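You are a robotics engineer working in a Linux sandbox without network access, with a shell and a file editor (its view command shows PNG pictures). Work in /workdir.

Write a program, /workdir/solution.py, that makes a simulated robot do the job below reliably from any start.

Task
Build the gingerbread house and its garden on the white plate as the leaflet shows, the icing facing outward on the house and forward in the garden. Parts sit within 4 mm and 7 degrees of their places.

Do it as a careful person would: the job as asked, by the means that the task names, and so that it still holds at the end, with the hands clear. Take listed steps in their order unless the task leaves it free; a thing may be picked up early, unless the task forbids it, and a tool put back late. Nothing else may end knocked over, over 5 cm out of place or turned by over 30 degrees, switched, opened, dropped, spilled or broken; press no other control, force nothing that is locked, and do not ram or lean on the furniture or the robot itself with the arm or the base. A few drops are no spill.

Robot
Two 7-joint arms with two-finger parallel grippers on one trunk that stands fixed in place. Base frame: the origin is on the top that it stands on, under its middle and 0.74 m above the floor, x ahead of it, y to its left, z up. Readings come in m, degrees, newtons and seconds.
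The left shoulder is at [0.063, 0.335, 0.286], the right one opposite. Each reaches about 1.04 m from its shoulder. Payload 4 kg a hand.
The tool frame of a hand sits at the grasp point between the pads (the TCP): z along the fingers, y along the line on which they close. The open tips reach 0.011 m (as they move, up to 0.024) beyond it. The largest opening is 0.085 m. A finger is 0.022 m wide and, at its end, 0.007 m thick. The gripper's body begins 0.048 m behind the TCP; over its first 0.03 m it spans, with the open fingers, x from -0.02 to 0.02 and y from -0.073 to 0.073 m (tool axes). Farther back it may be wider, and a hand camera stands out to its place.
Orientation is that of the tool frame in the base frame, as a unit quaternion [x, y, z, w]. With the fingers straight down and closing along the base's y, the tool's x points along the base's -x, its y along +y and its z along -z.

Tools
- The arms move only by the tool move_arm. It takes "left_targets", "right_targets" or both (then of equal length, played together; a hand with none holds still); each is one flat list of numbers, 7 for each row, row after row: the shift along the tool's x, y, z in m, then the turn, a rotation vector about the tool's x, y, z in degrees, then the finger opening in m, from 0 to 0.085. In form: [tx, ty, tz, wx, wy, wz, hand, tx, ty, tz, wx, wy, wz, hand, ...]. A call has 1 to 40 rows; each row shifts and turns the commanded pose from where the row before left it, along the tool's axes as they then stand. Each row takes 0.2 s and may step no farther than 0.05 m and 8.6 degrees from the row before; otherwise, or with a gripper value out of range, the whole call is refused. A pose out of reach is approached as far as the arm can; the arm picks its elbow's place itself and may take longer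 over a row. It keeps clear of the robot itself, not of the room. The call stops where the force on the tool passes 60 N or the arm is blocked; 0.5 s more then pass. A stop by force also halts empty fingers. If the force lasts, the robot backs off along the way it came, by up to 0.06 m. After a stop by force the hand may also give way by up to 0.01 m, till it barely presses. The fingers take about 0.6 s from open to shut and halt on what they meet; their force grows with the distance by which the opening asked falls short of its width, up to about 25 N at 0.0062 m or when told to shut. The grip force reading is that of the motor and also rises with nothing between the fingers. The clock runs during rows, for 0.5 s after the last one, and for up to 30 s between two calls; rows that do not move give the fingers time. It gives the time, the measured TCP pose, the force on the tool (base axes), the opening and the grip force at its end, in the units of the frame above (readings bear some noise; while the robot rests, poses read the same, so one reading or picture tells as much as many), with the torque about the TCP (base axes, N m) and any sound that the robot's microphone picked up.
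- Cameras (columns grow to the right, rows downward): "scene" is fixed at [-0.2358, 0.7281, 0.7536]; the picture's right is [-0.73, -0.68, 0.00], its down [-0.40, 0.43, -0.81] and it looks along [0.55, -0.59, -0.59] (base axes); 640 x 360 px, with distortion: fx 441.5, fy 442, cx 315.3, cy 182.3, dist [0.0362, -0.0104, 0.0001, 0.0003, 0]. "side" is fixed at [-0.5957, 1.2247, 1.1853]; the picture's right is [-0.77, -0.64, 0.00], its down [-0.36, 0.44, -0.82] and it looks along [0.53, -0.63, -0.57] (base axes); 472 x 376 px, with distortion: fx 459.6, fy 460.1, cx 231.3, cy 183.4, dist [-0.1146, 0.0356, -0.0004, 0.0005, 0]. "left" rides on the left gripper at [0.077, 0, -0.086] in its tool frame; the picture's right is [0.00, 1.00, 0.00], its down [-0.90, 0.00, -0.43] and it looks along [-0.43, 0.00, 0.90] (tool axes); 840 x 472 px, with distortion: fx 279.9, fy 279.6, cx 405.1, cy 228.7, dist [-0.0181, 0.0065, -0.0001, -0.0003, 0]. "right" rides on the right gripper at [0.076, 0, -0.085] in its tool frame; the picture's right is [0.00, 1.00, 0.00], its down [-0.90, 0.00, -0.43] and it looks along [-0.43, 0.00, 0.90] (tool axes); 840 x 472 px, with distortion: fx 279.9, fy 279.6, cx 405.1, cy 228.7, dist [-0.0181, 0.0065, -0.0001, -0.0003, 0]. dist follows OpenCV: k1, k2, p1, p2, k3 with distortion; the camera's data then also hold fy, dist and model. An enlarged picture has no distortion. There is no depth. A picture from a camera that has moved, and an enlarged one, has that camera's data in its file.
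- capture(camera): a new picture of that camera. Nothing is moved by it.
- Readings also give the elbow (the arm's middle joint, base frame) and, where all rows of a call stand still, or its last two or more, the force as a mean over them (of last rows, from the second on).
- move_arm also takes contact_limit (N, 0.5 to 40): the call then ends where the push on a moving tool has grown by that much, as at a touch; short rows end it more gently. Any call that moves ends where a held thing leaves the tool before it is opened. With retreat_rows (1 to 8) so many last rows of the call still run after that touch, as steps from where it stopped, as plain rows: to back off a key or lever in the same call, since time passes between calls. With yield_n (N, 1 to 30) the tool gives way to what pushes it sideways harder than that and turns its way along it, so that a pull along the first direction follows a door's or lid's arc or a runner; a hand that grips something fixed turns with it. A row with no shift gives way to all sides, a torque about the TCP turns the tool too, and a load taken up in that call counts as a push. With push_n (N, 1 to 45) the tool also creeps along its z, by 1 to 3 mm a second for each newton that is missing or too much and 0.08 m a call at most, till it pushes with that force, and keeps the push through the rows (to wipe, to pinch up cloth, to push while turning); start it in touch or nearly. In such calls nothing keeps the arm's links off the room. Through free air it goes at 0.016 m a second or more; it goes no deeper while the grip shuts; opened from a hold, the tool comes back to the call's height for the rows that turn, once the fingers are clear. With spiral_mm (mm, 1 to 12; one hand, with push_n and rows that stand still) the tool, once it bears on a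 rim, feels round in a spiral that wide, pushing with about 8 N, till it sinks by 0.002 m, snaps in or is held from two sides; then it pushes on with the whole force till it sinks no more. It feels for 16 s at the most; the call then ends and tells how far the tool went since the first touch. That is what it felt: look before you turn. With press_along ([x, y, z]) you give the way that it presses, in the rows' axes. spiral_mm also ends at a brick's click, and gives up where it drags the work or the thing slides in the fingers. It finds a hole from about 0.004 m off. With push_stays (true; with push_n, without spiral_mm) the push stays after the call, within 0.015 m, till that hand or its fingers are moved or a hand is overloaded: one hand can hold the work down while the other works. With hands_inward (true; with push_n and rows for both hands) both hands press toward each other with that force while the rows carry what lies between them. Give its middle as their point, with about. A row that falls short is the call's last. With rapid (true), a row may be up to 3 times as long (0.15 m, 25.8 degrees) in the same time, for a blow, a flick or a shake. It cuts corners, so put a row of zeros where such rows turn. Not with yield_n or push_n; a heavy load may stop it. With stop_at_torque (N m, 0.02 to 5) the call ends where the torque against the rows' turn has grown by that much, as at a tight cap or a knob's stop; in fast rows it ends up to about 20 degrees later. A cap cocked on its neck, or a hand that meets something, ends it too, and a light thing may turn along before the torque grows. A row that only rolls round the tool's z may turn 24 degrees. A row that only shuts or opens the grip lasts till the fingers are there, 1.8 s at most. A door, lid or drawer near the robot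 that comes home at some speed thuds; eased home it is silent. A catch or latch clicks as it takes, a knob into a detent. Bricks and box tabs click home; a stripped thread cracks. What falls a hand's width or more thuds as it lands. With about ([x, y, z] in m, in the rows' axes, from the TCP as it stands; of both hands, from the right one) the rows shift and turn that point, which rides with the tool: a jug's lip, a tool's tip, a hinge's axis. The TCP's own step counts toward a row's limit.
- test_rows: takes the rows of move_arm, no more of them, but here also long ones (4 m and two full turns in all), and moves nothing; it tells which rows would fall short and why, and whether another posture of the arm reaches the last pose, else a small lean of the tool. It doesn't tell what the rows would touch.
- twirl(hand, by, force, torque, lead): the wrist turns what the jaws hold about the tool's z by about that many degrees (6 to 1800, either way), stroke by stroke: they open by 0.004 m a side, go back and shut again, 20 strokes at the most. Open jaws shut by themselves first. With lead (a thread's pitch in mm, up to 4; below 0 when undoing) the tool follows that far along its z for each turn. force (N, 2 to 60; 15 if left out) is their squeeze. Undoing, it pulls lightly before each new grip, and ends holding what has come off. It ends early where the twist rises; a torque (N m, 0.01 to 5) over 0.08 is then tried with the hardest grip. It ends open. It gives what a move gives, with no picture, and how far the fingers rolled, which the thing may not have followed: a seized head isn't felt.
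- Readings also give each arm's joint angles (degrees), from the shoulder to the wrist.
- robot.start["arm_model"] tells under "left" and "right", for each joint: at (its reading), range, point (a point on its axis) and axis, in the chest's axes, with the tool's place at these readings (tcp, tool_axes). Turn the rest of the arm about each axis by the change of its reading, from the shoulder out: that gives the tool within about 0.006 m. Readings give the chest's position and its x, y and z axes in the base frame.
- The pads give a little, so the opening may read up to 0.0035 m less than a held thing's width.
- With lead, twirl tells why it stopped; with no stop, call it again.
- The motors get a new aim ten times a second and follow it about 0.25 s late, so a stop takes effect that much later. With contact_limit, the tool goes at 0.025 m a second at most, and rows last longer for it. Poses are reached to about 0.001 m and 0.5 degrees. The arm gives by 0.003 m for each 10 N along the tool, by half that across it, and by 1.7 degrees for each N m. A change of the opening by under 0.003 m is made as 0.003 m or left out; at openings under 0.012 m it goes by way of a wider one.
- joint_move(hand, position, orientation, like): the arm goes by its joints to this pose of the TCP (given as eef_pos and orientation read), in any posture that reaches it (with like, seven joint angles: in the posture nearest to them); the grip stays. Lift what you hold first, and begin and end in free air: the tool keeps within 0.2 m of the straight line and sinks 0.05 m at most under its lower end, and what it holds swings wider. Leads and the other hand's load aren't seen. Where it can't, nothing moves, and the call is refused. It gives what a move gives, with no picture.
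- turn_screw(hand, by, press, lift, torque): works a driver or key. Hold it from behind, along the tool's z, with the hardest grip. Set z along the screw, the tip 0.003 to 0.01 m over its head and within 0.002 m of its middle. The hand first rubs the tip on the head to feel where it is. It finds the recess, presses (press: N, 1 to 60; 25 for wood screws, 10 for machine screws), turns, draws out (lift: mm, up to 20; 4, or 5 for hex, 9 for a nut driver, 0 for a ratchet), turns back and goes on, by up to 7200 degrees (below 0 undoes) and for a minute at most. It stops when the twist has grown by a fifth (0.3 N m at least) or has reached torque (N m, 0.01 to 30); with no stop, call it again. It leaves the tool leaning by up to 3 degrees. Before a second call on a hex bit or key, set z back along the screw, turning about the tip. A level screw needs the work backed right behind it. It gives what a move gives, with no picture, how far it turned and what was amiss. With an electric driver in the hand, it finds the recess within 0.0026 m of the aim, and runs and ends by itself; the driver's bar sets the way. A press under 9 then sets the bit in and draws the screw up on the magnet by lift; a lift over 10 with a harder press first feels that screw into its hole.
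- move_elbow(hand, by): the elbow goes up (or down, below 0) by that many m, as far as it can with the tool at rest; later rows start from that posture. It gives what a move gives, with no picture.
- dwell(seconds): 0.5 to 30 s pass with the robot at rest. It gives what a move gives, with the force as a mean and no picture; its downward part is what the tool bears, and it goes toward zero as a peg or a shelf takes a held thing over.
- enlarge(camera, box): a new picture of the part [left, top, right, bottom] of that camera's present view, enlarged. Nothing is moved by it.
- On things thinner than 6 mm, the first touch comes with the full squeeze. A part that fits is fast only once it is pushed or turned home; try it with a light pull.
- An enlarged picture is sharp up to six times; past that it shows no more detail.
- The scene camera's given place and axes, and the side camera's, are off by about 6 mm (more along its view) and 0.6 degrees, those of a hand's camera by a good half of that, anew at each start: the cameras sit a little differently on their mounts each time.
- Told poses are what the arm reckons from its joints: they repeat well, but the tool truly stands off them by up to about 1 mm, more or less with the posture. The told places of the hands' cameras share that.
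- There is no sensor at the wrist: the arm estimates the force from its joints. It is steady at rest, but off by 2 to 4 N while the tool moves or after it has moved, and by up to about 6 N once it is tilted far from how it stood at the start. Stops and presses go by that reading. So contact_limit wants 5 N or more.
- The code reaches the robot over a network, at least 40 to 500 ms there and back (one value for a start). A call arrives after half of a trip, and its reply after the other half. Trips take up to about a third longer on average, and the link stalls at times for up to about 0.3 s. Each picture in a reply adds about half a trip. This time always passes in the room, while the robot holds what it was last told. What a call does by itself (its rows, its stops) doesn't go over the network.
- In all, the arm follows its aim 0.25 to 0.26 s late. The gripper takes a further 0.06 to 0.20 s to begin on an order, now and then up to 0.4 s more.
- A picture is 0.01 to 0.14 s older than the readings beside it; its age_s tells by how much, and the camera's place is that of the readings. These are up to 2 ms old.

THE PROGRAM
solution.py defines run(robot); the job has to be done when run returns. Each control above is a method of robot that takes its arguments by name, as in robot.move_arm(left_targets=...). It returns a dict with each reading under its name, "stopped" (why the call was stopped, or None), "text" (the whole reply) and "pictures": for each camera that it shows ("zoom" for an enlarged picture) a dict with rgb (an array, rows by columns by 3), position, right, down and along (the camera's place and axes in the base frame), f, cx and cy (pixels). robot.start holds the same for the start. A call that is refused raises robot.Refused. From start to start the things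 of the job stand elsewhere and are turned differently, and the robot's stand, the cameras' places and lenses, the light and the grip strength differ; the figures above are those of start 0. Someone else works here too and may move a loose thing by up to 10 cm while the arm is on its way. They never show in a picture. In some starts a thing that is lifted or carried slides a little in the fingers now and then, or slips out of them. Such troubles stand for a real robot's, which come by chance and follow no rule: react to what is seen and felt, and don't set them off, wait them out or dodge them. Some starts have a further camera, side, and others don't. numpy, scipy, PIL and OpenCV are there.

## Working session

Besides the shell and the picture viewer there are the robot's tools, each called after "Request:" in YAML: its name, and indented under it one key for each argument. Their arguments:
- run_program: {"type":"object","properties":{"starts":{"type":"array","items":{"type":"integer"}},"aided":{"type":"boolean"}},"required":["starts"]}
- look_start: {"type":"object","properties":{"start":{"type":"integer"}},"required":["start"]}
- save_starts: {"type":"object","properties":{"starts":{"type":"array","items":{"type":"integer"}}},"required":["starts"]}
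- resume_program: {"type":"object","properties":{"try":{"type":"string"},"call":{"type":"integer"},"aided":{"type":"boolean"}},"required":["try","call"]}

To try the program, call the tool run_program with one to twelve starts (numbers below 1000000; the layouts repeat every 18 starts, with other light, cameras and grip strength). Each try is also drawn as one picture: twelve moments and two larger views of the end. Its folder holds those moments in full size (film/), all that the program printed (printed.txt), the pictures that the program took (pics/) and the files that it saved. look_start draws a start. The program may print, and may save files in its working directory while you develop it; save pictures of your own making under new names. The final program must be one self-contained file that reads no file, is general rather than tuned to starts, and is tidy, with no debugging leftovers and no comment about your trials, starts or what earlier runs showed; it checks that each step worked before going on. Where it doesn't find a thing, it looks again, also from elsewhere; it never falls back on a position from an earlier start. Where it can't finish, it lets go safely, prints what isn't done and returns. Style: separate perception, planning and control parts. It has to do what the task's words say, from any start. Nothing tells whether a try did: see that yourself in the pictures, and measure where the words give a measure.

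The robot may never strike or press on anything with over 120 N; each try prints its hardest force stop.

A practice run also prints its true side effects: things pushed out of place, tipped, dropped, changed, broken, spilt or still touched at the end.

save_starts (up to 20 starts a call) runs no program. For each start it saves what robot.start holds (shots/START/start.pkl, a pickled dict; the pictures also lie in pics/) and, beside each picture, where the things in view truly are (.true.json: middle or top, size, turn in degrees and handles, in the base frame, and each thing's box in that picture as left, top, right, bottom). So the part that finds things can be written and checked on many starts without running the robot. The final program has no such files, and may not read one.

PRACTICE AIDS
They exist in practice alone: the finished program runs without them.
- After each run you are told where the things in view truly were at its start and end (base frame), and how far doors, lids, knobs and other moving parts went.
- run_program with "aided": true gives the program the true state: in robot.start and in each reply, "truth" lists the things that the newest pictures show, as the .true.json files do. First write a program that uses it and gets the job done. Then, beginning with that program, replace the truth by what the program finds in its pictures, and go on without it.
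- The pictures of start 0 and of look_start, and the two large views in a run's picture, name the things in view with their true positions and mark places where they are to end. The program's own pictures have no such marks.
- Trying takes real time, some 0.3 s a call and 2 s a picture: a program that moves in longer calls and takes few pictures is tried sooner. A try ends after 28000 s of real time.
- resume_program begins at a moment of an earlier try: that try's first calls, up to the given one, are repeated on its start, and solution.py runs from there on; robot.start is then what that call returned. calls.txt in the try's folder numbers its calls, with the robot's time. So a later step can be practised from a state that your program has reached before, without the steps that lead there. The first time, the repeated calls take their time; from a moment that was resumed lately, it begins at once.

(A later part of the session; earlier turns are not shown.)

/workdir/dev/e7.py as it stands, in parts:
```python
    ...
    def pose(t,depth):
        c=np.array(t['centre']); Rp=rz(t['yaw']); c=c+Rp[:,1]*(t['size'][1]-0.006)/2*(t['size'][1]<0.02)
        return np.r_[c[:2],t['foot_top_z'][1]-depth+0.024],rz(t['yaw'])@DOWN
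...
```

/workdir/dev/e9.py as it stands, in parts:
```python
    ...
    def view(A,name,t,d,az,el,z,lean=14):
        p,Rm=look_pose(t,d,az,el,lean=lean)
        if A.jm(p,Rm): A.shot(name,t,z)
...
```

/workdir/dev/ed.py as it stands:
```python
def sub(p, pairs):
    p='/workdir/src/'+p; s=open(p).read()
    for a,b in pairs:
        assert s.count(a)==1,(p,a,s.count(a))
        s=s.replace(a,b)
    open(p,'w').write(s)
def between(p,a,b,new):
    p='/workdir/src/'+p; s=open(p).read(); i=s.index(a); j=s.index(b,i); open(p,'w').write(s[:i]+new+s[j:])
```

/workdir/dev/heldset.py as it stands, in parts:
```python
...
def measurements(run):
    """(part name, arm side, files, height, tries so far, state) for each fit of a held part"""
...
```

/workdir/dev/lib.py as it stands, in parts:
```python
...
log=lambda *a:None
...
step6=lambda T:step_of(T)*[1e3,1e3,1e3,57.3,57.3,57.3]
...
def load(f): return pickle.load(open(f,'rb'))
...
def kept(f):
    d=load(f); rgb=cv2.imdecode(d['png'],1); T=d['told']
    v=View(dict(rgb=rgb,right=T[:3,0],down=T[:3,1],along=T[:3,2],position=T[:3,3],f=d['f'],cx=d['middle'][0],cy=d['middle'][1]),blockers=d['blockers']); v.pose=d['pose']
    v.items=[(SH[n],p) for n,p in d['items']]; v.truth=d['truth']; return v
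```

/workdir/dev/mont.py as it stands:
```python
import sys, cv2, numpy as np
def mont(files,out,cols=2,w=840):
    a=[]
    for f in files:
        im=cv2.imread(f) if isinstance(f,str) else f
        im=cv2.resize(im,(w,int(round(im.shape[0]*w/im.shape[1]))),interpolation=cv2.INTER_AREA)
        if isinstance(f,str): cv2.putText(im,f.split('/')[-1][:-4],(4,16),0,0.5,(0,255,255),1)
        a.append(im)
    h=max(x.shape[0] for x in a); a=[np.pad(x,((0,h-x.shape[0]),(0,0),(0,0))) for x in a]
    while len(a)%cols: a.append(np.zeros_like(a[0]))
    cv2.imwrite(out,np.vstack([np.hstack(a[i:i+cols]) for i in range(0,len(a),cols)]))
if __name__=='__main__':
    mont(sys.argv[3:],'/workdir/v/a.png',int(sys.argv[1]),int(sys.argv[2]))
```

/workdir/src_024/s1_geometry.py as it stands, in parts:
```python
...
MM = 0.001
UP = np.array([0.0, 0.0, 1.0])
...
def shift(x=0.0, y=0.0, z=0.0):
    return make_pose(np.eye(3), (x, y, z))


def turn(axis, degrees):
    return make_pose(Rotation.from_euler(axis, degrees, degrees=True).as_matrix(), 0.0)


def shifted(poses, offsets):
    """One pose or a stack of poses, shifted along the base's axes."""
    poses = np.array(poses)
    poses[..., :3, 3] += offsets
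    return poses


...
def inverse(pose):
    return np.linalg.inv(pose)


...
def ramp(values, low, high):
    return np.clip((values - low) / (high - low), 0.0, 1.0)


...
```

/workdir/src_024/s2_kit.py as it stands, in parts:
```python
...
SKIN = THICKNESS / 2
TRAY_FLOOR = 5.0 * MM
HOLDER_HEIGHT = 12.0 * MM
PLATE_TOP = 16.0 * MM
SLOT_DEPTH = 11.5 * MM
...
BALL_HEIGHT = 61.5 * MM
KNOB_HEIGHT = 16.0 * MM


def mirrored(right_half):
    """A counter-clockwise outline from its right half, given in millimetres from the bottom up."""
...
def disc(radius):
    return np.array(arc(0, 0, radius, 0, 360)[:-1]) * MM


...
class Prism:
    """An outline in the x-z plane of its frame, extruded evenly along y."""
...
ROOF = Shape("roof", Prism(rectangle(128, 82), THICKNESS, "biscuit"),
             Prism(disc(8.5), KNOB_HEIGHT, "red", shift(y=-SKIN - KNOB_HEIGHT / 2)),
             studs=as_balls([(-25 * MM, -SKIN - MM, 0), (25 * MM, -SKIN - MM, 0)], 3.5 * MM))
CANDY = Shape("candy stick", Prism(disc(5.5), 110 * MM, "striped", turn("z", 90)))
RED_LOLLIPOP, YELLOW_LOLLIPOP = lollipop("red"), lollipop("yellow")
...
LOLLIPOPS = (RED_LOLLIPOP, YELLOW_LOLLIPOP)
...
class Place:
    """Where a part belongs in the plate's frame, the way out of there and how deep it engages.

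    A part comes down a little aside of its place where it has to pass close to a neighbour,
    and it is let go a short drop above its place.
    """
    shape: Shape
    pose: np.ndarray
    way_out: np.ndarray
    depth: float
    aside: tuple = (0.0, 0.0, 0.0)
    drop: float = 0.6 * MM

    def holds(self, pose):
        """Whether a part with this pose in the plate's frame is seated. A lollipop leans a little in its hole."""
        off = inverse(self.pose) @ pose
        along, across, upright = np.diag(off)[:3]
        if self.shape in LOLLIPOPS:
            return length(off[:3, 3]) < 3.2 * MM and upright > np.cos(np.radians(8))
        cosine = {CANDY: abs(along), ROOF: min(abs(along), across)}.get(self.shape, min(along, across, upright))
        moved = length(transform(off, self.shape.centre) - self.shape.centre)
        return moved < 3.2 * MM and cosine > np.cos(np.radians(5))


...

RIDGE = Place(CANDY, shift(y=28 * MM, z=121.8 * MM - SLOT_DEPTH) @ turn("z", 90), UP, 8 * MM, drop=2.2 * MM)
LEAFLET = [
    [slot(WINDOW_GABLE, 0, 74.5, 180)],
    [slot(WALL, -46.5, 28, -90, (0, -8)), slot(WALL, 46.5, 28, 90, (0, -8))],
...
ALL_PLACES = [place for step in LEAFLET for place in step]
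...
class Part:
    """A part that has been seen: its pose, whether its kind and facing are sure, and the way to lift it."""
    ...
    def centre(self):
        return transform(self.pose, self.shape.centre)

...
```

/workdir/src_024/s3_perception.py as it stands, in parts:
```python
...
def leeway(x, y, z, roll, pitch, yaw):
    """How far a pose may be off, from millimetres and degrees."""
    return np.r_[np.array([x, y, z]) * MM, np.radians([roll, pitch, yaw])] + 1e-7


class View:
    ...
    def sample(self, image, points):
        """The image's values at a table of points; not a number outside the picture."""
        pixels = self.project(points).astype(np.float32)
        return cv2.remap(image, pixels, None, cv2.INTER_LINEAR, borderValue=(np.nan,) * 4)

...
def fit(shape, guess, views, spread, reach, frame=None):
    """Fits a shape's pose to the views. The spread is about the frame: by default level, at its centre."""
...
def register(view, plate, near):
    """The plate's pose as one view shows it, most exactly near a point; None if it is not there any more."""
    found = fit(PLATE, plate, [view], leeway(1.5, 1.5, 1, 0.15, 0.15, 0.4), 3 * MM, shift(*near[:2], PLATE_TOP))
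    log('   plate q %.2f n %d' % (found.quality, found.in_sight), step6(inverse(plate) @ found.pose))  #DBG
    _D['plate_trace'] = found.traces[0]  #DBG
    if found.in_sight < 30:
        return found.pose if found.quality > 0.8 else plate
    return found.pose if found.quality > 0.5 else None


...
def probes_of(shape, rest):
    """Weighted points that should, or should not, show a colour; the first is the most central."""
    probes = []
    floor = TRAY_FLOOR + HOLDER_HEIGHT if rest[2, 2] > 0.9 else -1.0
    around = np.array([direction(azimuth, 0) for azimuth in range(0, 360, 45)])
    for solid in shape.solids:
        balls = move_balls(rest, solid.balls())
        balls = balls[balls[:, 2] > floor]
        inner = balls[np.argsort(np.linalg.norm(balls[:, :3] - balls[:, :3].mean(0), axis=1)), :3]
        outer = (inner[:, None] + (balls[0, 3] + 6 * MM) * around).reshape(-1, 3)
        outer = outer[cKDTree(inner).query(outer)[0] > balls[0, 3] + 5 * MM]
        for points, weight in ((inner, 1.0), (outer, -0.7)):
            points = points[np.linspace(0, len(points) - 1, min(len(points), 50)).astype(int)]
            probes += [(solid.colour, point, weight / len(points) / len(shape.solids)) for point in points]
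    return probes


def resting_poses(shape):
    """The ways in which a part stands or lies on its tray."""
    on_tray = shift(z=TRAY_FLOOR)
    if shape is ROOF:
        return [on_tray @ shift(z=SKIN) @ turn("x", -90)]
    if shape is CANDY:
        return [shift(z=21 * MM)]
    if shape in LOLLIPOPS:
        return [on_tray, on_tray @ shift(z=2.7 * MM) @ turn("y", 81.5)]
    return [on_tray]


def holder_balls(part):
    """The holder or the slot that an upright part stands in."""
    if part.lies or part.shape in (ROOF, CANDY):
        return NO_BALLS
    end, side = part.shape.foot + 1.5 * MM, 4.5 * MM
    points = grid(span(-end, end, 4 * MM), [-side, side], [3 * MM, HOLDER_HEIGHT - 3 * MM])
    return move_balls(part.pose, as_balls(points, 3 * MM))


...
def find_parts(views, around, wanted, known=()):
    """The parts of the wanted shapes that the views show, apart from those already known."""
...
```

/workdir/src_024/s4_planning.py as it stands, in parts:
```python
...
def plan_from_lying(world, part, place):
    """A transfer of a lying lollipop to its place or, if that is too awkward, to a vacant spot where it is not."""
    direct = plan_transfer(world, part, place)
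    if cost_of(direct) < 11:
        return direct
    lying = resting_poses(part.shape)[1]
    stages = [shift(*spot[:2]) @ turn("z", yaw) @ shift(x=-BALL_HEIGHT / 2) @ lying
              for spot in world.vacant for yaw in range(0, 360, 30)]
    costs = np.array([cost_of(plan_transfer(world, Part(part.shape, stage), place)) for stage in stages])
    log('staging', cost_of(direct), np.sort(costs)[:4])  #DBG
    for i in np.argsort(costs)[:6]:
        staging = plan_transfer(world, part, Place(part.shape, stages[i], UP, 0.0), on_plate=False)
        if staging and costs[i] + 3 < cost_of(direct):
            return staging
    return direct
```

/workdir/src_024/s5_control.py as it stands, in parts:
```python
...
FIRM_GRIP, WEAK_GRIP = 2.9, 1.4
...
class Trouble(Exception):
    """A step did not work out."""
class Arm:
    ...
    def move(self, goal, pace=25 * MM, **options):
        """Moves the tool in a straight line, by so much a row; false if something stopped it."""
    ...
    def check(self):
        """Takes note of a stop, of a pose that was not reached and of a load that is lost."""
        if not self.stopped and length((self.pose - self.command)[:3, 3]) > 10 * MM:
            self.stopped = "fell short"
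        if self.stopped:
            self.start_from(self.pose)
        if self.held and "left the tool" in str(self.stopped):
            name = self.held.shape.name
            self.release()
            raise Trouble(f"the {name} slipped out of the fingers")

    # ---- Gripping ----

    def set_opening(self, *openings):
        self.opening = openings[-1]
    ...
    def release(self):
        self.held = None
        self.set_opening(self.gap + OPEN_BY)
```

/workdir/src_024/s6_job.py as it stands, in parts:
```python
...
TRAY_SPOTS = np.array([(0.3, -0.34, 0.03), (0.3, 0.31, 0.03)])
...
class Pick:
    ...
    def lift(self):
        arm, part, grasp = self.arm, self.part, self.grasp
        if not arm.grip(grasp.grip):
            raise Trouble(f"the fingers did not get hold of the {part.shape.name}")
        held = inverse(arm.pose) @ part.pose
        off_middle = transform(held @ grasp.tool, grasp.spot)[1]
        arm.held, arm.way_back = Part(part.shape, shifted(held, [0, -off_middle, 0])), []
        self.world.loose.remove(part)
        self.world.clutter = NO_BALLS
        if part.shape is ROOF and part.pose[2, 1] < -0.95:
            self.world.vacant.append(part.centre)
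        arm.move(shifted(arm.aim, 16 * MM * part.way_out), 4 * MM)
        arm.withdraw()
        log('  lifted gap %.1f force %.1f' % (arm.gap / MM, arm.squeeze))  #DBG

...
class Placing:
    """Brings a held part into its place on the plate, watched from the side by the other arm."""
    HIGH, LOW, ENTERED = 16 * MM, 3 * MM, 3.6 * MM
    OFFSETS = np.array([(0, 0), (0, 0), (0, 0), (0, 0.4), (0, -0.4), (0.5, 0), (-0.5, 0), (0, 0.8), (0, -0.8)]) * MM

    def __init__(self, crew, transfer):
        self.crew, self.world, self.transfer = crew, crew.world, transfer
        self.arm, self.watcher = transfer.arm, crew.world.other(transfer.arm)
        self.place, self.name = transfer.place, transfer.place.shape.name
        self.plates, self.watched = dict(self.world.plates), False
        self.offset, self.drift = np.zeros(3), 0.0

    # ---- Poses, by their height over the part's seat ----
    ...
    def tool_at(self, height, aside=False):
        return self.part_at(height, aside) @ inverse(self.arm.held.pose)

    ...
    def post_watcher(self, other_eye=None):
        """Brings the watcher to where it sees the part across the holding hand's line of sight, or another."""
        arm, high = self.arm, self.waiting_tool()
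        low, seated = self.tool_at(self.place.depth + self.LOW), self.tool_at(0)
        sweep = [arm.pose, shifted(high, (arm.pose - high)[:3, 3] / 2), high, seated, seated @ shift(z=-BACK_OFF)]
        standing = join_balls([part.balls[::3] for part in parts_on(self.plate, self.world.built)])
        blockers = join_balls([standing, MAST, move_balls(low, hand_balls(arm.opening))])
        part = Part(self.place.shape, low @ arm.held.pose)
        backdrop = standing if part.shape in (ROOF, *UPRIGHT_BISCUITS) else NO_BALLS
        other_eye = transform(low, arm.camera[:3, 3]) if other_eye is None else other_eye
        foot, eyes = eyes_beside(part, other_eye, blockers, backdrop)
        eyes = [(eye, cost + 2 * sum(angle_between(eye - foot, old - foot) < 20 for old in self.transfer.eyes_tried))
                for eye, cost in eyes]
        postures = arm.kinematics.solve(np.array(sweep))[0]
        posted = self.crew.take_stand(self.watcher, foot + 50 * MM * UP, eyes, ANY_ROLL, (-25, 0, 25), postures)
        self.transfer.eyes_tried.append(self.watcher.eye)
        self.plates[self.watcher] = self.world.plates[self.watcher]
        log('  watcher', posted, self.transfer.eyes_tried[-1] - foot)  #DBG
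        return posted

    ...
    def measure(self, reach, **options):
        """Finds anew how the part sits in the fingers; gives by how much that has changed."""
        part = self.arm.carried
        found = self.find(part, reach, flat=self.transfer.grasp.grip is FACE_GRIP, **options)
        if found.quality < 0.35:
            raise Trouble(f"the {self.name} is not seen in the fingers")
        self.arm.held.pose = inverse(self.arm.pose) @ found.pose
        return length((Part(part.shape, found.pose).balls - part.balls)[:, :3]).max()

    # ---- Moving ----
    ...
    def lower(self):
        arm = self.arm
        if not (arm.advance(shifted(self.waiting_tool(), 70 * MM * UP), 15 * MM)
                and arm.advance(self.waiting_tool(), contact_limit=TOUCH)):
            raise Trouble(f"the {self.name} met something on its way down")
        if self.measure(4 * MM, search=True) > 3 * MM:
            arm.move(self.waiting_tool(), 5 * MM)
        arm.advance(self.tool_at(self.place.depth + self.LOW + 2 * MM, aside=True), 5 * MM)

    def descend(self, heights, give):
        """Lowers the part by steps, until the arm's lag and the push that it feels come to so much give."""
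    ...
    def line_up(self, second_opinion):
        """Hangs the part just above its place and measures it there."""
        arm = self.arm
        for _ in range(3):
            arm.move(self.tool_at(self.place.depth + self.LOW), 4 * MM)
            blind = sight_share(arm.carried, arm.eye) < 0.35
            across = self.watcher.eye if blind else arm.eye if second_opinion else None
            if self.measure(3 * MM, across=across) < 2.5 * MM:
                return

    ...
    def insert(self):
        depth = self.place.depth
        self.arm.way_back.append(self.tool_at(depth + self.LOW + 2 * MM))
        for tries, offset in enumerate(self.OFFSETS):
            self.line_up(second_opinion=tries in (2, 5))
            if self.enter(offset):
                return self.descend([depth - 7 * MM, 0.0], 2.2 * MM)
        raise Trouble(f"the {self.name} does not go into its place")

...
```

```bash
cd /workdir/dev && cat heldset.py && cat > candytest.py <<'E'
import os,sys
os.environ['OMP_NUM_THREADS']=os.environ['OPENBLAS_NUM_THREADS']='1'
exec(open('lib.py').read()); exec(open('heldset.py').read()); cv2.setNumThreads(1)
old_strength=step_strength
def either_side(values): return (values[:, :-6] + values[:, 1:-5]) / 2, (values[:, 5:-1] + values[:, 6:]) / 2
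def variant(lo,hi,dark):
    def f(view,colour,ladder):
        if colour!='striped': return old_strength(view,colour,ladder)
        tone=np.nan_to_num(view.sample(view.maps['tone'],ladder)); least=tone.min(2)
        off=tone-np.median(tone[least>=np.percentile(least,95)],axis=0)
        white=ramp(np.ptp(off,axis=2),hi,lo)*ramp(off.mean(2),dark-0.3,dark)
        i,o=either_side(np.maximum(white,view.sample(view.maps['red'],ladder))); return i-o
    return f
VAR=[old_strength,variant(.1,.22,-.6),variant(.08,.16,-.6),variant(.08,.16,-.9),variant(.12,.2,-.9)]
res=[]
for run in (sorted(glob.glob('../runs/018_*'))+sorted(glob.glob('../runs/024_*')))[int(sys.argv[1])::2]:
    H=None
    for m in measurements(run):
        if m['name']!='candy stick' or len(m['files'])<2: continue
        views=[kept(f) for f in m['files']]; shape,old=views[0].items[0]
        tool=views[0].told@inverse(m['state']['arms'][m['side']][0])
        if H is None: H=inverse(tool)@old
        plate=m['state']['plates'][m['side']]; guess=tool@H; h=(inverse(plate@RIDGE.pose)@guess)[2,3]/MM
        if h<2 or h>60: continue
        row=[]
        for v in VAR:
            step_strength=v
            for dz in (0,-3,3):
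                f=fit(shape,shifted(guess,dz*MM*UP),views,leeway(4,2,4,2,5,2),4*MM,tool@shift(z=.02)); s=step6(inverse(guess)@f.pose)
                row.append([np.linalg.norm(s[:3]),np.hypot(*s[4:]),f.quality])
        res.append((run[-2:],h,np.array(row).reshape(len(VAR),3,3)))
pickle.dump(res,open('/tmp/candy%s.pkl'%sys.argv[1],'wb'))
E
(timeout 550 python3 candytest.py 0 & timeout 550 python3 candytest.py 1; wait); python3 - <<'E'
import pickle,numpy as np
np.set_printoptions(suppress=True,precision=2,linewidth=170)
r=pickle.load(open('/tmp/candy0.pkl','rb'))+pickle.load(open('/tmp/candy1.pkl','rb'))
a=np.array([x[2] for x in r]); h=np.array([x[1] for x in r]); print(len(r))
for lo,hi in ((2,7),(7,18),(18,60)):
    s=a[(h>lo)&(h<=hi)]; print(lo,hi,len(s))
    for k in range(a.shape[1]): print('  ',k,'median d',np.median(s[:,k,:,0],0),'bad',((s[:,k,:,0]>2.5)|(s[:,k,:,1]>2)).mean(0),'q',np.percentile(s[:,k,0,2],[0,10,50]))
E
```

```text
import re
def measurements(run):
    """(part name, arm side, files, height, tries so far, state) for each fit of a held part"""
    states=sorted(glob.glob(run+'/state*.pkl'),key=lambda f:int(f.split('_c')[-1][:-4]))
    S=[load(f) for f in states]; files=[]; n=0; held=False
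    for l in open(run+'/log.txt'):
        m=re.search(r'== (.*) by (\w+)',l)
        if m: name,side=m.groups(); n+=1; tries=0; held=True; done=False
        if 'enter rise' in l: tries+=1
        if re.search(r'h (0.6|1.0|2.2) lag',l): held=False
        m=re.search(r'> (k\d+_put)',l)
        if m: files.append(run+'/'+m.group(1)+'.pkl')
        m=re.match(r'\[ *(\d+) c(\d+)\].*part q.*from seat \[(.*?)\]',l)
        if m:
            c=int(m.group(2)); before=[s for s in S if s['calls']<c]; s=before[-1] if before else S[0]
            fs=np.array(m.group(3).split(),float)
            if held: yield dict(name=name,side=side,files=files,seat=fs,tries=tries,state=s,built=s['built'] if before else {},key=(run[-2:],n))
            files=[]
145
2 7 26
   0 median d [0.35 0.35 0.35] bad [0. 0. 0.] q [0.73 0.78 0.82]
   1 median d [0.34 0.34 0.33] bad [0. 0. 0.] q [0.67 0.69 0.77]
   2 median d [0.41 0.4  0.4 ] bad [0.04 0.   0.04] q [0.65 0.69 0.74]
   3 median d [0.42 0.39 0.4 ] bad [0.04 0.   0.04] q [0.65 0.69 0.74]
   4 median d [0.34 0.36 0.3 ] bad [0. 0. 0.] q [0.65 0.68 0.75]
7 18 60
   0 median d [0.74 1.07 0.67] bad [0.12 0.25 0.1 ] q [0.51 0.59 0.68]
   1 median d [0.47 0.58 0.44] bad [0.05 0.15 0.03] q [0.5  0.62 0.7 ]
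   2 median d [0.43 0.45 0.44] bad [0.03 0.08 0.02] q [0.53 0.63 0.71]
   3 median d [0.48 0.49 0.45] bad [0.03 0.1  0.02] q [0.54 0.62 0.72]
   4 median d [0.6  0.81 0.53] bad [0.05 0.17 0.03] q [0.5  0.62 0.68]
18 60 59
   0 median d [0.09 0.11 0.11] bad [0. 0. 0.] q [0.54 0.61 0.65]
   1 median d [0.2  0.21 0.2 ] bad [0.   0.02 0.  ] q [0.58 0.63 0.73]
   2 median d [0.19 0.19 0.19] bad [0.   0.02 0.  ] q [0.59 0.67 0.75]
   3 median d [0.2  0.22 0.21] bad [0.   0.02 0.  ] q [0.57 0.66 0.74]
   4 median d [0.22 0.22 0.22] bad [0.   0.02 0.03] q [0.56 0.6  0.7 ]
```

```bash
cd /workdir/dev && python3 - <<'E'
from ed import *
sub('s2_kit.py',[
('''    A part comes down a little aside of its place where it has to pass close to a neighbour,
    and it is let go a short drop above its place.
''','''    A part comes down a little aside of its place where it has to pass close to a neighbour. It is lined up
    where it hangs clear of the rim by enough to be seen well, and it is let go a short drop above its place.
'''),
('''    drop: float = 0.6 * MM
''','''    clear: float = 3 * MM
    drop: float = 0.6 * MM
'''),
('''RIDGE = Place(CANDY, shift(y=28 * MM, z=121.8 * MM - SLOT_DEPTH) @ turn("z", 90), UP, 8 * MM, drop=2.2 * MM)
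''','''RIDGE = Place(CANDY, shift(y=28 * MM, z=121.8 * MM - SLOT_DEPTH) @ turn("z", 90), UP, 8 * MM,
              clear=14 * MM, drop=2.2 * MM)
''')])
sub('s6_job.py',[
('HIGH, LOW, ENTERED = 16 * MM, 3 * MM, 3.6 * MM','HIGH, ENTERED = 16 * MM, 3.6 * MM'),
('self.tool_at(self.place.depth + self.LOW), self.tool_at(0)','self.tool_at(self.lined_up), self.tool_at(0)'),
('self.tool_at(self.place.depth + self.LOW + 2 * MM, aside=True)','self.tool_at(self.lined_up + 2 * MM, aside=True)'),
('arm.move(self.tool_at(self.place.depth + self.LOW), 4 * MM)','arm.move(self.tool_at(self.lined_up), 4 * MM)'),
('''        depth = self.place.depth
        self.arm.way_back.append(self.tool_at(depth + self.LOW + 2 * MM))
''','''        self.arm.way_back.append(self.tool_at(self.lined_up + 2 * MM))
'''),
('return self.descend([depth - 7 * MM, 0.0], 2.2 * MM)','return self.descend([self.place.depth - 7 * MM, 0.0], 2.2 * MM)'),
('''        self.offset, self.drift = np.zeros(3), 0.0
''','''        self.lined_up = self.place.depth + self.place.clear
        self.offset, self.drift = np.zeros(3), 0.0
'''),
])
sub('s3_perception.py',[
('''    if found.in_sight < 30:
        return found.pose if found.quality > 0.8 else plate
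    return found.pose if found.quality > 0.5 else None
''','''    if found.quality > (0.8 if found.in_sight < 30 else 0.5):
        return found.pose
    return plate if found.in_sight < 60 else None
''')])
E
cd ..; grep -n "LOW" src/*.py; grep -h "STOPPED" runs/*/log.txt | sed 's/\[[^]]*\]//g' | sed 's/[0-9.]\+/#/g' | sort | uniq -c | sort -rn | head; grep -ho "g [0-9.]*/[0-9.]*" runs/018_*/log.txt runs/024_*/log.txt | cut -d/ -f2 | python3 -c "
import sys,numpy as np
a=np.array([float(x) for x in sys.stdin]); print(len(a),[(t,(a<t).mean().round(4)) for t in (.3,.5,.7,1,1.4,2)])"; grep -n "TROUBLE\|== red\|staging" runs/017_start46/log.txt | cut -c1-200; ls runs/017_start46 | grep clutter
```

```text
src/s2_kit.py:199:RED_LOLLIPOP, YELLOW_LOLLIPOP = lollipop("red"), lollipop("yellow")
src/s2_kit.py:201:LOLLIPOPS = (RED_LOLLIPOP, YELLOW_LOLLIPOP)
src/s2_kit.py:250:    [slot(YELLOW_LOLLIPOP, 98, -20), slot(RED_LOLLIPOP, -98, -20)],
     16  STOPPED left stopped in row # (left hand): the held thing left the tool; the commanded pose is now the measured one 
      4  STOPPED right stopped in row # (right hand): the held thing left the tool; the commanded pose is now the measured one 
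      2  STOPPED right stopped in row # (right hand): the force on the tool changed by as much as was asked; the commanded pose now lies on the row's line, as far along as the tool got 
1971 [(0.3, np.float64(0.0)), (0.5, np.float64(0.0)), (0.7, np.float64(0.001)), (1, np.float64(0.0046)), (1.4, np.float64(0.0173)), (2, np.float64(0.1334))]
528:[ 887 c545] staging 100.0 [8.6  8.62 8.63 8.84]
529:[ 887 c545] staging 100.0 [8.6  8.62 8.63 8.84]
530:[ 887 c545] TROUBLE no way was found to bring the red lollipop to its place
551:[ 986 c581] staging 100.0 [8.6  8.62 8.63 8.85]
552:[ 986 c581] staging 19.595181730519116 [8.6  8.62 8.63 8.85]
553:[ 986 c581] == red lollipop by left cost 12.5
577:[1087 c621] == red lollipop by right cost 8.4
709:[1205 c721] TROUBLE the red lollipop does not go into its place
730:[1279 c755] TROUBLE the red lollipop does not keep still in the fingers
775:[1335 c793] TROUBLE the red lollipop is not seen in the fingers
784:[1379 c813] TROUBLE the red lollipop is not seen in the fingers
k159_clutter.jpg
k159_clutter.pkl
k170_clutter.jpg
k170_clutter.pkl
k176_clutter.jpg
k176_clutter.pkl
```

```bash
cd /workdir && grep -H "left the tool" runs/*/log.txt | cut -c1-70 | awk -F: '{print $1}' | uniq -c; for f in $(grep -l "left the tool" runs/01[3-9]*/log.txt runs/02*/log.txt); do echo "## $f"; grep -B4 -m1 "left the tool" $f | cut -c1-170; done; sed -n '553,612p' runs/017_start46/log.txt | grep -v '> k\|plate q' | cut -c1-190
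```

```text
      1 runs/013_start2/log.txt
      1 runs/013_start4/log.txt
     13 runs/016_start0/log.txt
      1 runs/017_start42/log.txt
      1 runs/018_start54/log.txt
      1 runs/018_start60/log.txt
      2 runs/024_start66/log.txt
      1 runs/024_start73/log.txt
      1 runs/024_start76/log.txt
## runs/013_start2/log.txt
right go [ 0.384 -0.413  0.252] -> [ 0.3835 -0.4118  0.2537] err 0.0019 0.27 None [-12.1, 7.0, 2.4, 109.5, -0.1, 63.4, 6.7] []
right jm t 169.2 [ 0.232  -0.324   0.1786] -> [ 0.232  -0.3235  0.1783] ang 0.37 None [  1.  17.   0. 123.  -0.  70.  -1.] [0.6, 17.2, -0.7, 122.9, -0.2, 69.8, -1.1]
right go [ 0.232 -0.324  0.129] -> [ 0.2318 -0.3242  0.1286] err 0.0003 0.26 None [0.5, 24.1, -0.6, 126.3, -0.1, 59.6, -1.0] []
right go [ 0.232 -0.324  0.079] -> [ 0.2313 -0.3238  0.0782] err 0.0008 0.26 None [0.7, 32.0, -0.5, 128.7, -0.2, 49.4, -1.0] []
## lolly 23.0:23.6/0.2 22.5:23.2/2.3 22.0:22.9/3.1 21.5:21.7/0.0 21.0:21.1/1.2 20.5:21.1/3.4 20.0:21.1/3.6 19.5:19.2/36.0 [-0.7, -1.5, 1.1]  hand): the held thing left th
## runs/013_start4/log.txt
left go [0.301 0.384 0.245] -> [0.3004 0.384  0.2456] err 0.0007 0.26 None [-11.2, -4.2, 1.6, 122.8, 0.2, 61.2, -77.3] []
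left jm t 39.3 [0.2993 0.384  0.165 ] -> [0.299  0.3839 0.1645] ang 0.14 None [-13.   4.   0. 133.   0.  43. -80.] [-11.3, 4.3, 1.9, 133.1, -0.3, 42.5, -79.7]
left go [0.299 0.384 0.135] -> [0.2994 0.384  0.1348] err 0.0002 0.11 None [-11.3, 8.8, 2.0, 136.2, -0.6, 35.0, -79.3] []
left go [0.299 0.384 0.075] -> [0.2981 0.384  0.0747] err 0.0012 0.0 None [-11.7, 19.7, 1.7, 141.4, -2.0, 18.9, -77.8] []
## wall 0 3 6.4:7.7/6.5 6.4:7.7/4.2 6.4:7.9/3.9 6.4:6.0/0.0 [0.8, -0.8, 0.1]  hand): the held thing left the tool; the commanded pose is now the measured one
## runs/016_start0/log.txt
[1234 c676]    grip 22.8 -> 23.7 0.5 N
[1236 c677]    grip 22.8 -> 23.7 1.9 N
[1238 c678]    grip 22.8 -> 23.7 0.8 N
[1240 c679]    grip 22.8 -> 23.7 1.9 N
[1242 c680] STOPPED left stopped in row 4 (left hand): the held thing left the tool; the commanded pose is now the measured one [-1.6  0.3  0.3]
## runs/017_start42/log.txt
[1502 c753]    grip 23.2 -> 24.1 2.9 N
[1504 c754]    grip 23.2 -> 24.1 1.0 N
[1506 c755]    grip 23.2 -> 24.1 1.9 N
[1509 c756]    grip 23.2 -> 24.1 1.6 N
[1511 c757] STOPPED left stopped in row 4 (left hand): the held thing left the tool; the commanded pose is now the measured one [-0.8 -0.2 -1.2]
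## runs/018_start54/log.txt
[ 880 c561]    grip 24.8 -> 25.3 0.0 N
[ 882 c562]    grip 24.4 -> 24.5 0.5 N
[ 884 c563]    grip 23.6 -> 24.0 1.3 N
[ 885 c564]    grip 23.1 -> 24.0 2.4 N
[ 888 c565] STOPPED right stopped in row 4 (right hand): the held thing left the tool; the commanded pose is now the measured one [ 1.9 -0.4  0.8]
## runs/018_start60/log.txt
[1098 c657]    grip 23.9 -> 24.3 0.8 N
[1100 c658]    grip 23.4 -> 24.3 1.3 N
[1102 c659]    grip 23.4 -> 24.3 0.5 N
[1104 c660]    grip 23.4 -> 24.3 0.7 N
[1106 c661] STOPPED left stopped in row 4 (left hand): the held thing left the tool; the commanded pose is now the measured one [ 0.4  0.6 -1.1]
## runs/024_start66/log.txt
[1154 c594]    grip 24.8 -> 24.4 0.0 N
[1156 c595]    grip 23.5 -> 24.4 0.7 N
[1158 c596]    grip 23.5 -> 24.1 1.6 N
[1160 c597]    grip 23.2 -> 24.1 1.5 N
[1163 c598] STOPPED right stopped in row 4 (right hand): the held thing left the tool; the commanded pose is now the measured one [0.9 0.5 0.1]
## runs/024_start73/log.txt
[ 991 c605]    grip 24.8 -> 25.2 0.1 N
[ 993 c606]    grip 24.3 -> 24.4 0.0 N
[ 995 c607]    grip 23.5 -> 24.0 1.2 N
[ 996 c608]    grip 23.1 -> 24.0 1.7 N
[ 999 c609] STOPPED left stopped in row 4 (left hand): the held thing left the tool; the commanded pose is now the measured one [ 0.3 -0.1  0.3]
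## runs/024_start76/log.txt
[1162 c600]   at grasp [ 0.03 -0.13  0.19 -0.03  0.14  0.1 ]
[1164 c601]    grip 24.8 -> 24.8 0.0 N
[1166 c602]    grip 23.9 -> 24.3 1.1 N
[1168 c603]    grip 23.4 -> 24.3 2.2 N
[1170 c604] STOPPED right stopped in row 4 (right hand): the held thing left the tool; the commanded pose is now the measured one [ 0.3 -0.7  1.8]
[ 986 c581] == red lollipop by left cost 12.5
[1028 c587]   pick look q 0.89 n 121 [ 0.11 -0.9   0.6  -0.22 -0.01  0.03]
[1031 c589]   pick look q 0.89 n 121 [ 0.02 -0.17  0.02  0.04 -0.01 -0.01]
[1034 c591]   at grasp [ 0.28  0.13  0.14 -0.15 -0.01 -0.12]
[1036 c592]    grip 24.8 -> 24.8 0.0 N
[1038 c593]    grip 23.9 -> 24.1 0.3 N
[1040 c594]    grip 23.2 -> 23.5 1.1 N
[1042 c595]    grip 22.9 -> 23.5 1.1 N
[1044 c596]    grip 22.9 -> 23.5 1.6 N
[1045 c597]    grip 22.9 -> 23.5 0.4 N
[1047 c598]    grip 22.9 -> 23.5 1.5 N
[1049 c599]    grip 22.9 -> 23.5 0.9 N
[1051 c600]    grip 22.9 -> 23.5 1.5 N
[1053 c601]    grip 22.9 -> 23.5 1.2 N
[1055 c602]    grip 22.9 -> 23.5 2.1 N
[1059 c604]   lifted gap 23.5 force 1.7
[1074 c612] STATE 10
[1087 c621]    again red lollipop q 0.81 [-0.16  0.1  -0.93  1.82 -0.   -0.28]
[1087 c621] == red lollipop by right cost 8.4
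[1104 c627]   pick look q 0.76 n 113 [-0.09  1.37 -0.59  0.24  0.   -0.04]
[1106 c629]   pick look q 0.46 n 85 [ 0.   -0.03 -0.   -0.04  0.01  0.01]
[1110 c631]   at grasp [-0.44  0.31  0.03  0.19  0.03  0.26]
[1111 c632]    grip 24.8 -> 24.8 0.0 N
[1113 c633]    grip 23.9 -> 23.5 0.2 N
[1115 c634]    grip 22.9 -> 23.1 1.4 N
[1117 c635]    grip 22.5 -> 23.1 2.2 N
[1119 c636]    grip 22.5 -> 23.1 1.0 N
[1120 c637]    grip 22.5 -> 23.1 2.0 N
[1122 c638]    grip 22.5 -> 23.5 1.1 N
[1124 c639]    grip 22.5 -> 23.1 1.8 N
[1126 c640]    grip 22.5 -> 23.5 0.7 N
[1128 c641]    grip 22.5 -> 23.1 2.1 N
[1132 c643]   lifted gap 23.1 force 1.6
[1146 c649]   watcher True [0.15 0.25 0.15]
[1146 c651]    part q 0.88 [(39, 52), (93, 98)] [ 0.13 -6.79  0.6  -8.03  0.3  -0.2 ] from seat [  0.49  -6.8  151.72  -7.81   0.06  -0.01]
[1152 c655]    part q 0.69 [(30, 50), (74, 100)] [-0.1   3.32 -0.86  3.25  0.37 -0.06] from seat [ 0.71  3.83 26.92  3.29  0.25 -0.1 ]
[1156 c660]    part q 0.75 [(28, 48), (82, 99)] [ 0.28  0.82 -0.42  0.71 -0.29 -0.03] from seat [-0.14  0.3  14.68  0.52 -0.37 -0.22]
[1158 c661]     h 12.5 lag -0.2 push -0.0 [-0.43 -0.15 -0.17  0.17  0.09  0.35] F [-2.8 -0.1  0.6] g 23.1/1.7
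[1159 c662]     h 9.7 lag 1.0 push 2.4 [-0.57  0.12  1.03  0.17  0.09  0.35] F [-2.9  0.8  3. ] g 23.1/1.9
[1160 c663]     h 7.5 lag 0.3 push 2.9 [-0.52 -0.19  0.33  0.17  0.09  0.35] F [-2.5  0.1  3.5] g 23.1/1.9
```

```bash
cd /workdir && R=runs/017_start46; ls $R | grep jpg | sed -n '157,200p' | tr '\n' ' '; python3 dev/mont.py 2 700 $R/k159_clutter.jpg $R/k170_clutter.jpg $R/k176_clutter.jpg $R/k178_pick.jpg
```

```text
k157_view.jpg k158_view.jpg k159_clutter.jpg k160_view.jpg k161_view.jpg k162_view.jpg k163_view.jpg k164_view.jpg k165_view.jpg k166_view.jpg k167_view.jpg k168_view.jpg k169_view.jpg k170_clutter.jpg k171_pick.jpg k172_pick.jpg k173_view.jpg k174_view.jpg k175_view.jpg k176_clutter.jpg k177_pick.jpg k178_pick.jpg k179_put.jpg k180_put.jpg k181_put.jpg k182_put.jpg k183_put.jpg k184_put.jpg k185_put.jpg k186_put.jpg k187_put.jpg k188_put.jpg k189_put.jpg k190_put.jpg k191_put.jpg k192_put.jpg k193_put.jpg k194_put.jpg k195_put.jpg k196_put.jpg k197_put.jpg k198_put.jpg k199_put.jpg k200_put.jpg 
```

View /workdir/v/a.png

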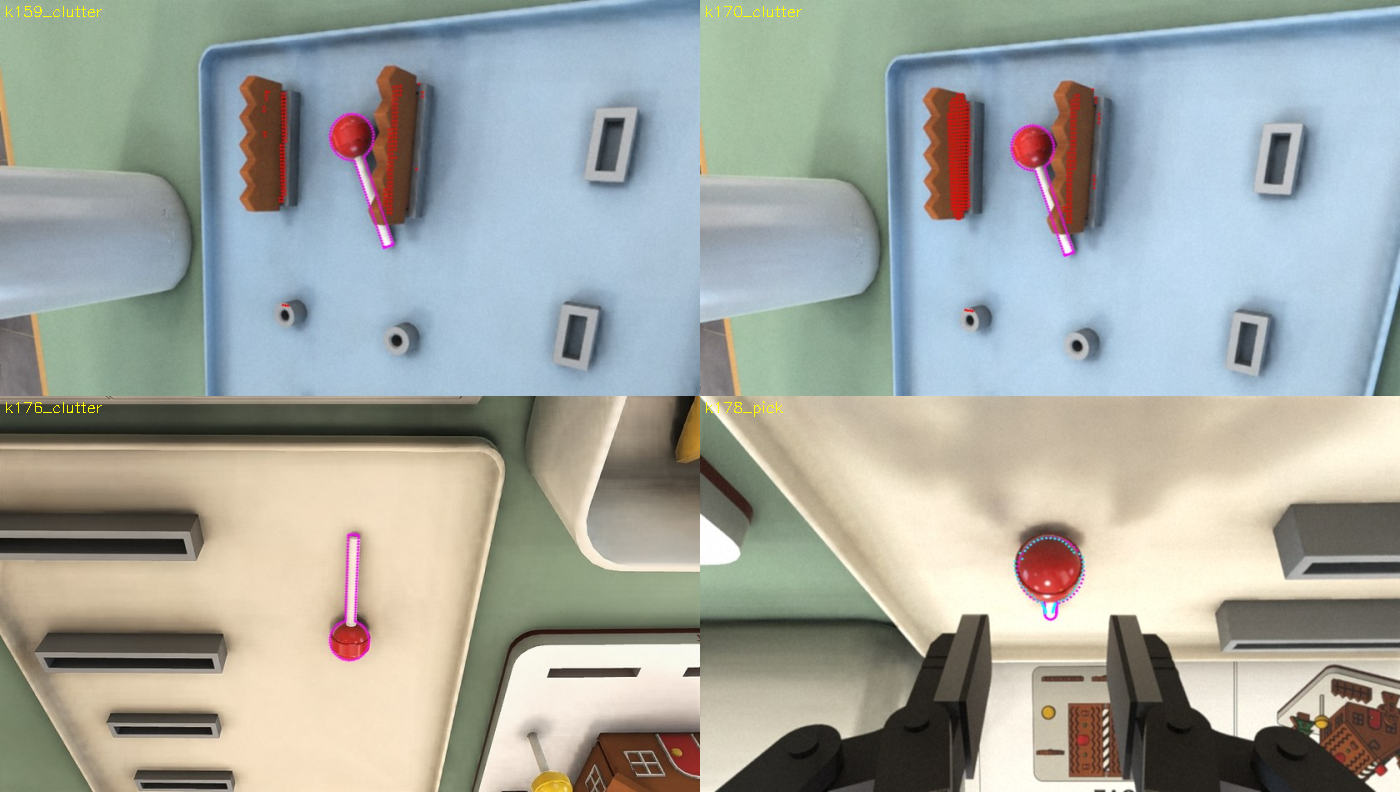

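```bash
cd /workdir; ls v/ | head -50
```

```text
a.png
all_truth.txt
b.png
c.png
grid0.png
grid1.png
r_door.png
r_side.png
r_tree.png
r_wind.png
```

```bash
cd /workdir; ls -d runs/00* | head -30; ls runs/001*/pics runs/002*/pics 2>/dev/null | head -40
```

```text
runs/002_start11
runs/003_start2
runs/004_start2
runs/005_start2
runs/006_start2
runs/007_start2
runs/008_start2
runs/008_start9
runs/009_start2
runs/009_start21
runs/009_start4
runs/009_start9
runs/002_start11/pics:
000_left.json
000_left.png
000_right.json
000_right.png
000_scene.json
000_scene.png
000_side.json
000_side.png
```

```bash
cd /workdir && ls runs/002_start11 runs/003_start2/pics runs/003_start2 | tr '\n' ' ' | cut -c1-900; python3 - <<'E'
import cv2
im=cv2.imread('/workdir/start0/pics/000_scene.png'); print(im.shape)
cv2.imwrite('/workdir/v/a.png',cv2.resize(im,None,fx=1.5,fy=1.5,interpolation=cv2.INTER_CUBIC))
E
```

```text
runs/002_start11: pics  runs/003_start2: calls.txt film film.png pics printed.txt solution.py  runs/003_start2/pics: 000_left.json 000_left.png 000_right.json 000_right.png 000_scene.json 000_scene.png 000_side.json 000_side.png 003_left.json 003_left.png 004_zoom.json 004_zoom.png 005_zoom.json 005_zoom.png 006_zoom.json 006_zoom.png 008_zoom.json 008_zoom.png 011_left.json 011_left.png 013_right.json 013_right.png 016_right.json 016_right.png 
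(360, 640, 3)
```

View /workdir/v/a.png

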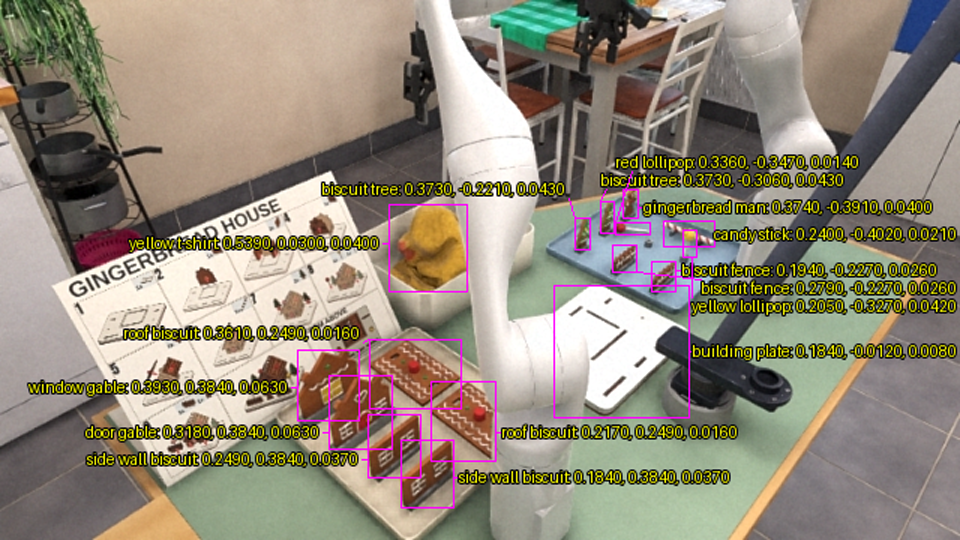

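```bash
cd /workdir/dev && python3 - <<'E'
from ed import *
between('s3_perception.py','def resting_poses(shape):','def holder_balls(part):','''def resting_poses(shape):
    """The ways in which a part stands on its tray, or lies there, on the table or on the plate."""
    floors = [shift(z=height) for height in (TRAY_FLOOR, 0.0, PLATE_TOP)]
    if shape is ROOF:
        return [floor @ shift(z=SKIN) @ turn("x", -90) for floor in floors]
    if shape is CANDY:
        return [floor @ shift(z=CANDY_RADIUS) for floor in floors]
    if shape in LOLLIPOPS:
        return [floor @ shift(z=2.7 * MM) @ turn("y", 81.5) for floor in floors] + floors[:1]
    return floors[:1]


''')
sub('s3_perception.py',[
('floor = TRAY_FLOOR + HOLDER_HEIGHT if rest[2, 2] > 0.9 else -1.0','floor = TRAY_FLOOR + HOLDER_HEIGHT if len(holder_balls(Part(shape, rest))) else -1.0'),
('''    if shape is CANDY:
        return [floor @ shift(z=CANDY_RADIUS) for floor in floors]
''','''    if shape is CANDY:
        return [shift(z=height + CANDY_RADIUS) for height in (CANDY_RESTS, TRAY_FLOOR, 0.0)]
'''),
])
sub('s2_kit.py',[('KNOB_HEIGHT = 16.0 * MM\n','KNOB_HEIGHT = 16.0 * MM\nCANDY_RADIUS = 5.5 * MM\nCANDY_RESTS = 15.5 * MM\n'),
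('Prism(disc(5.5), 110 * MM','Prism(disc(CANDY_RADIUS / MM), 110 * MM')])
sub('s4_planning.py',[('lying = resting_poses(part.shape)[1]','lying = resting_poses(part.shape)[0]')])
sub('s6_job.py',[('if part.shape is ROOF and part.pose[2, 1] < -0.95:','if part.shape is ROOF and abs(part.pose[2, 3] - SKIN - TRAY_FLOOR) < 2.5 * MM:'),
('''        if found.quality < 0.35:
            raise Trouble(f"the {self.name} is not seen in the fingers")
''','''        if found.quality < 0.35:
            if self.arm.squeeze < WEAK_GRIP / 2:
                self.arm.note_loss()
            raise Trouble(f"the {self.name} is not seen in the fingers")
''')])
sub('s5_control.py',[('''        if self.held and "left the tool" in str(self.stopped):
            name = self.held.shape.name
            self.release()
            raise Trouble(f"the {name} slipped out of the fingers")
''','''        if self.held and "left the tool" in str(self.stopped):
            self.note_loss()

    def note_loss(self):
        name = self.held.shape.name
        self.release()
        raise Trouble(f"the {name} slipped out of the fingers")
''')])
E
cat > surtest.py <<'E'
import os,sys,re
os.environ['OMP_NUM_THREADS']=os.environ['OPENBLAS_NUM_THREADS']='1'
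exec(open('lib.py').read()); cv2.setNumThreads(1)
for run in (sorted(glob.glob('../runs/024_*'))+sorted(glob.glob('../runs/018_*')))[int(sys.argv[1])::2]:
    files=[];groups=[];old=[]
    for l in open(run+'/log.txt'):
        if '] ==' in l: break
        m=re.search(r'> (k\d+_view)',l)
        if m: files.append(run+'/'+m.group(1)+'.pkl')
        if '] cal' in l or 'closer' in l: files=[]
        m=re.search(r'found (.*?) \[(.*?)\] (\S+) q (\S+)',l)
        if m:
            if len(files)==3 and not any(files==g for g in groups): groups.append(files)
            files=[]; old.append((m.group(1),np.array(m.group(2).split(),float),float(m.group(4))))
    parts=[];t0=time.time()
    for g,spot in zip(groups,TRAY_SPOTS):
        parts+=find_parts([kept(f) for f in g],spot,list(dict.fromkeys(p.shape for p in ALL_PLACES)),parts)
    msg=[]
    for p in parts:
        n,c,q=min(old,key=lambda o:np.linalg.norm(o[1]-p.centre/MM)); d=np.linalg.norm(c-p.centre/MM)
        if d>0.8 or n[-5:]!=p.shape.name[-5:]: msg.append('%s d %.1f z %.1f q %.2f/%.2f'%(p.shape.name,d,p.centre[2]/MM,p.quality,q))
    print(run[-12:],len(groups),len(parts),len(old),'%.0fs'%(time.time()-t0),msg,flush=True)
E
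(timeout 570 python3 surtest.py 0 & timeout 570 python3 surtest.py 1; wait)
```

```text
/024_start66 2 14 14 15s []
/024_start67 2 14 14 15s []
/024_start69 2 14 14 15s []
/024_start68 2 14 14 16s []
/024_start71 2 14 14 15s []
/024_start70 2 14 14 16s []
/024_start73 1 0 14 2s []
/024_start72 2 14 14 13s []
/024_start75 2 14 14 15s []
/024_start74 2 14 14 13s []
/024_start77 2 14 14 14s []
/024_start76 2 14 14 14s []
/018_start49 2 14 14 14s []
/018_start48 2 14 14 14s []
/018_start51 2 14 14 13s []
/018_start53 2 14 14 12s []
/018_start50 2 14 14 16s []
/018_start52 2 14 14 12s []
/018_start59 2 14 14 14s []
/018_start54 2 14 14 13s []
/018_start61 2 14 14 12s []
/018_start60 2 14 14 14s []
/018_start65 2 14 14 15s []
/018_start64 1 8 14 5s []
```

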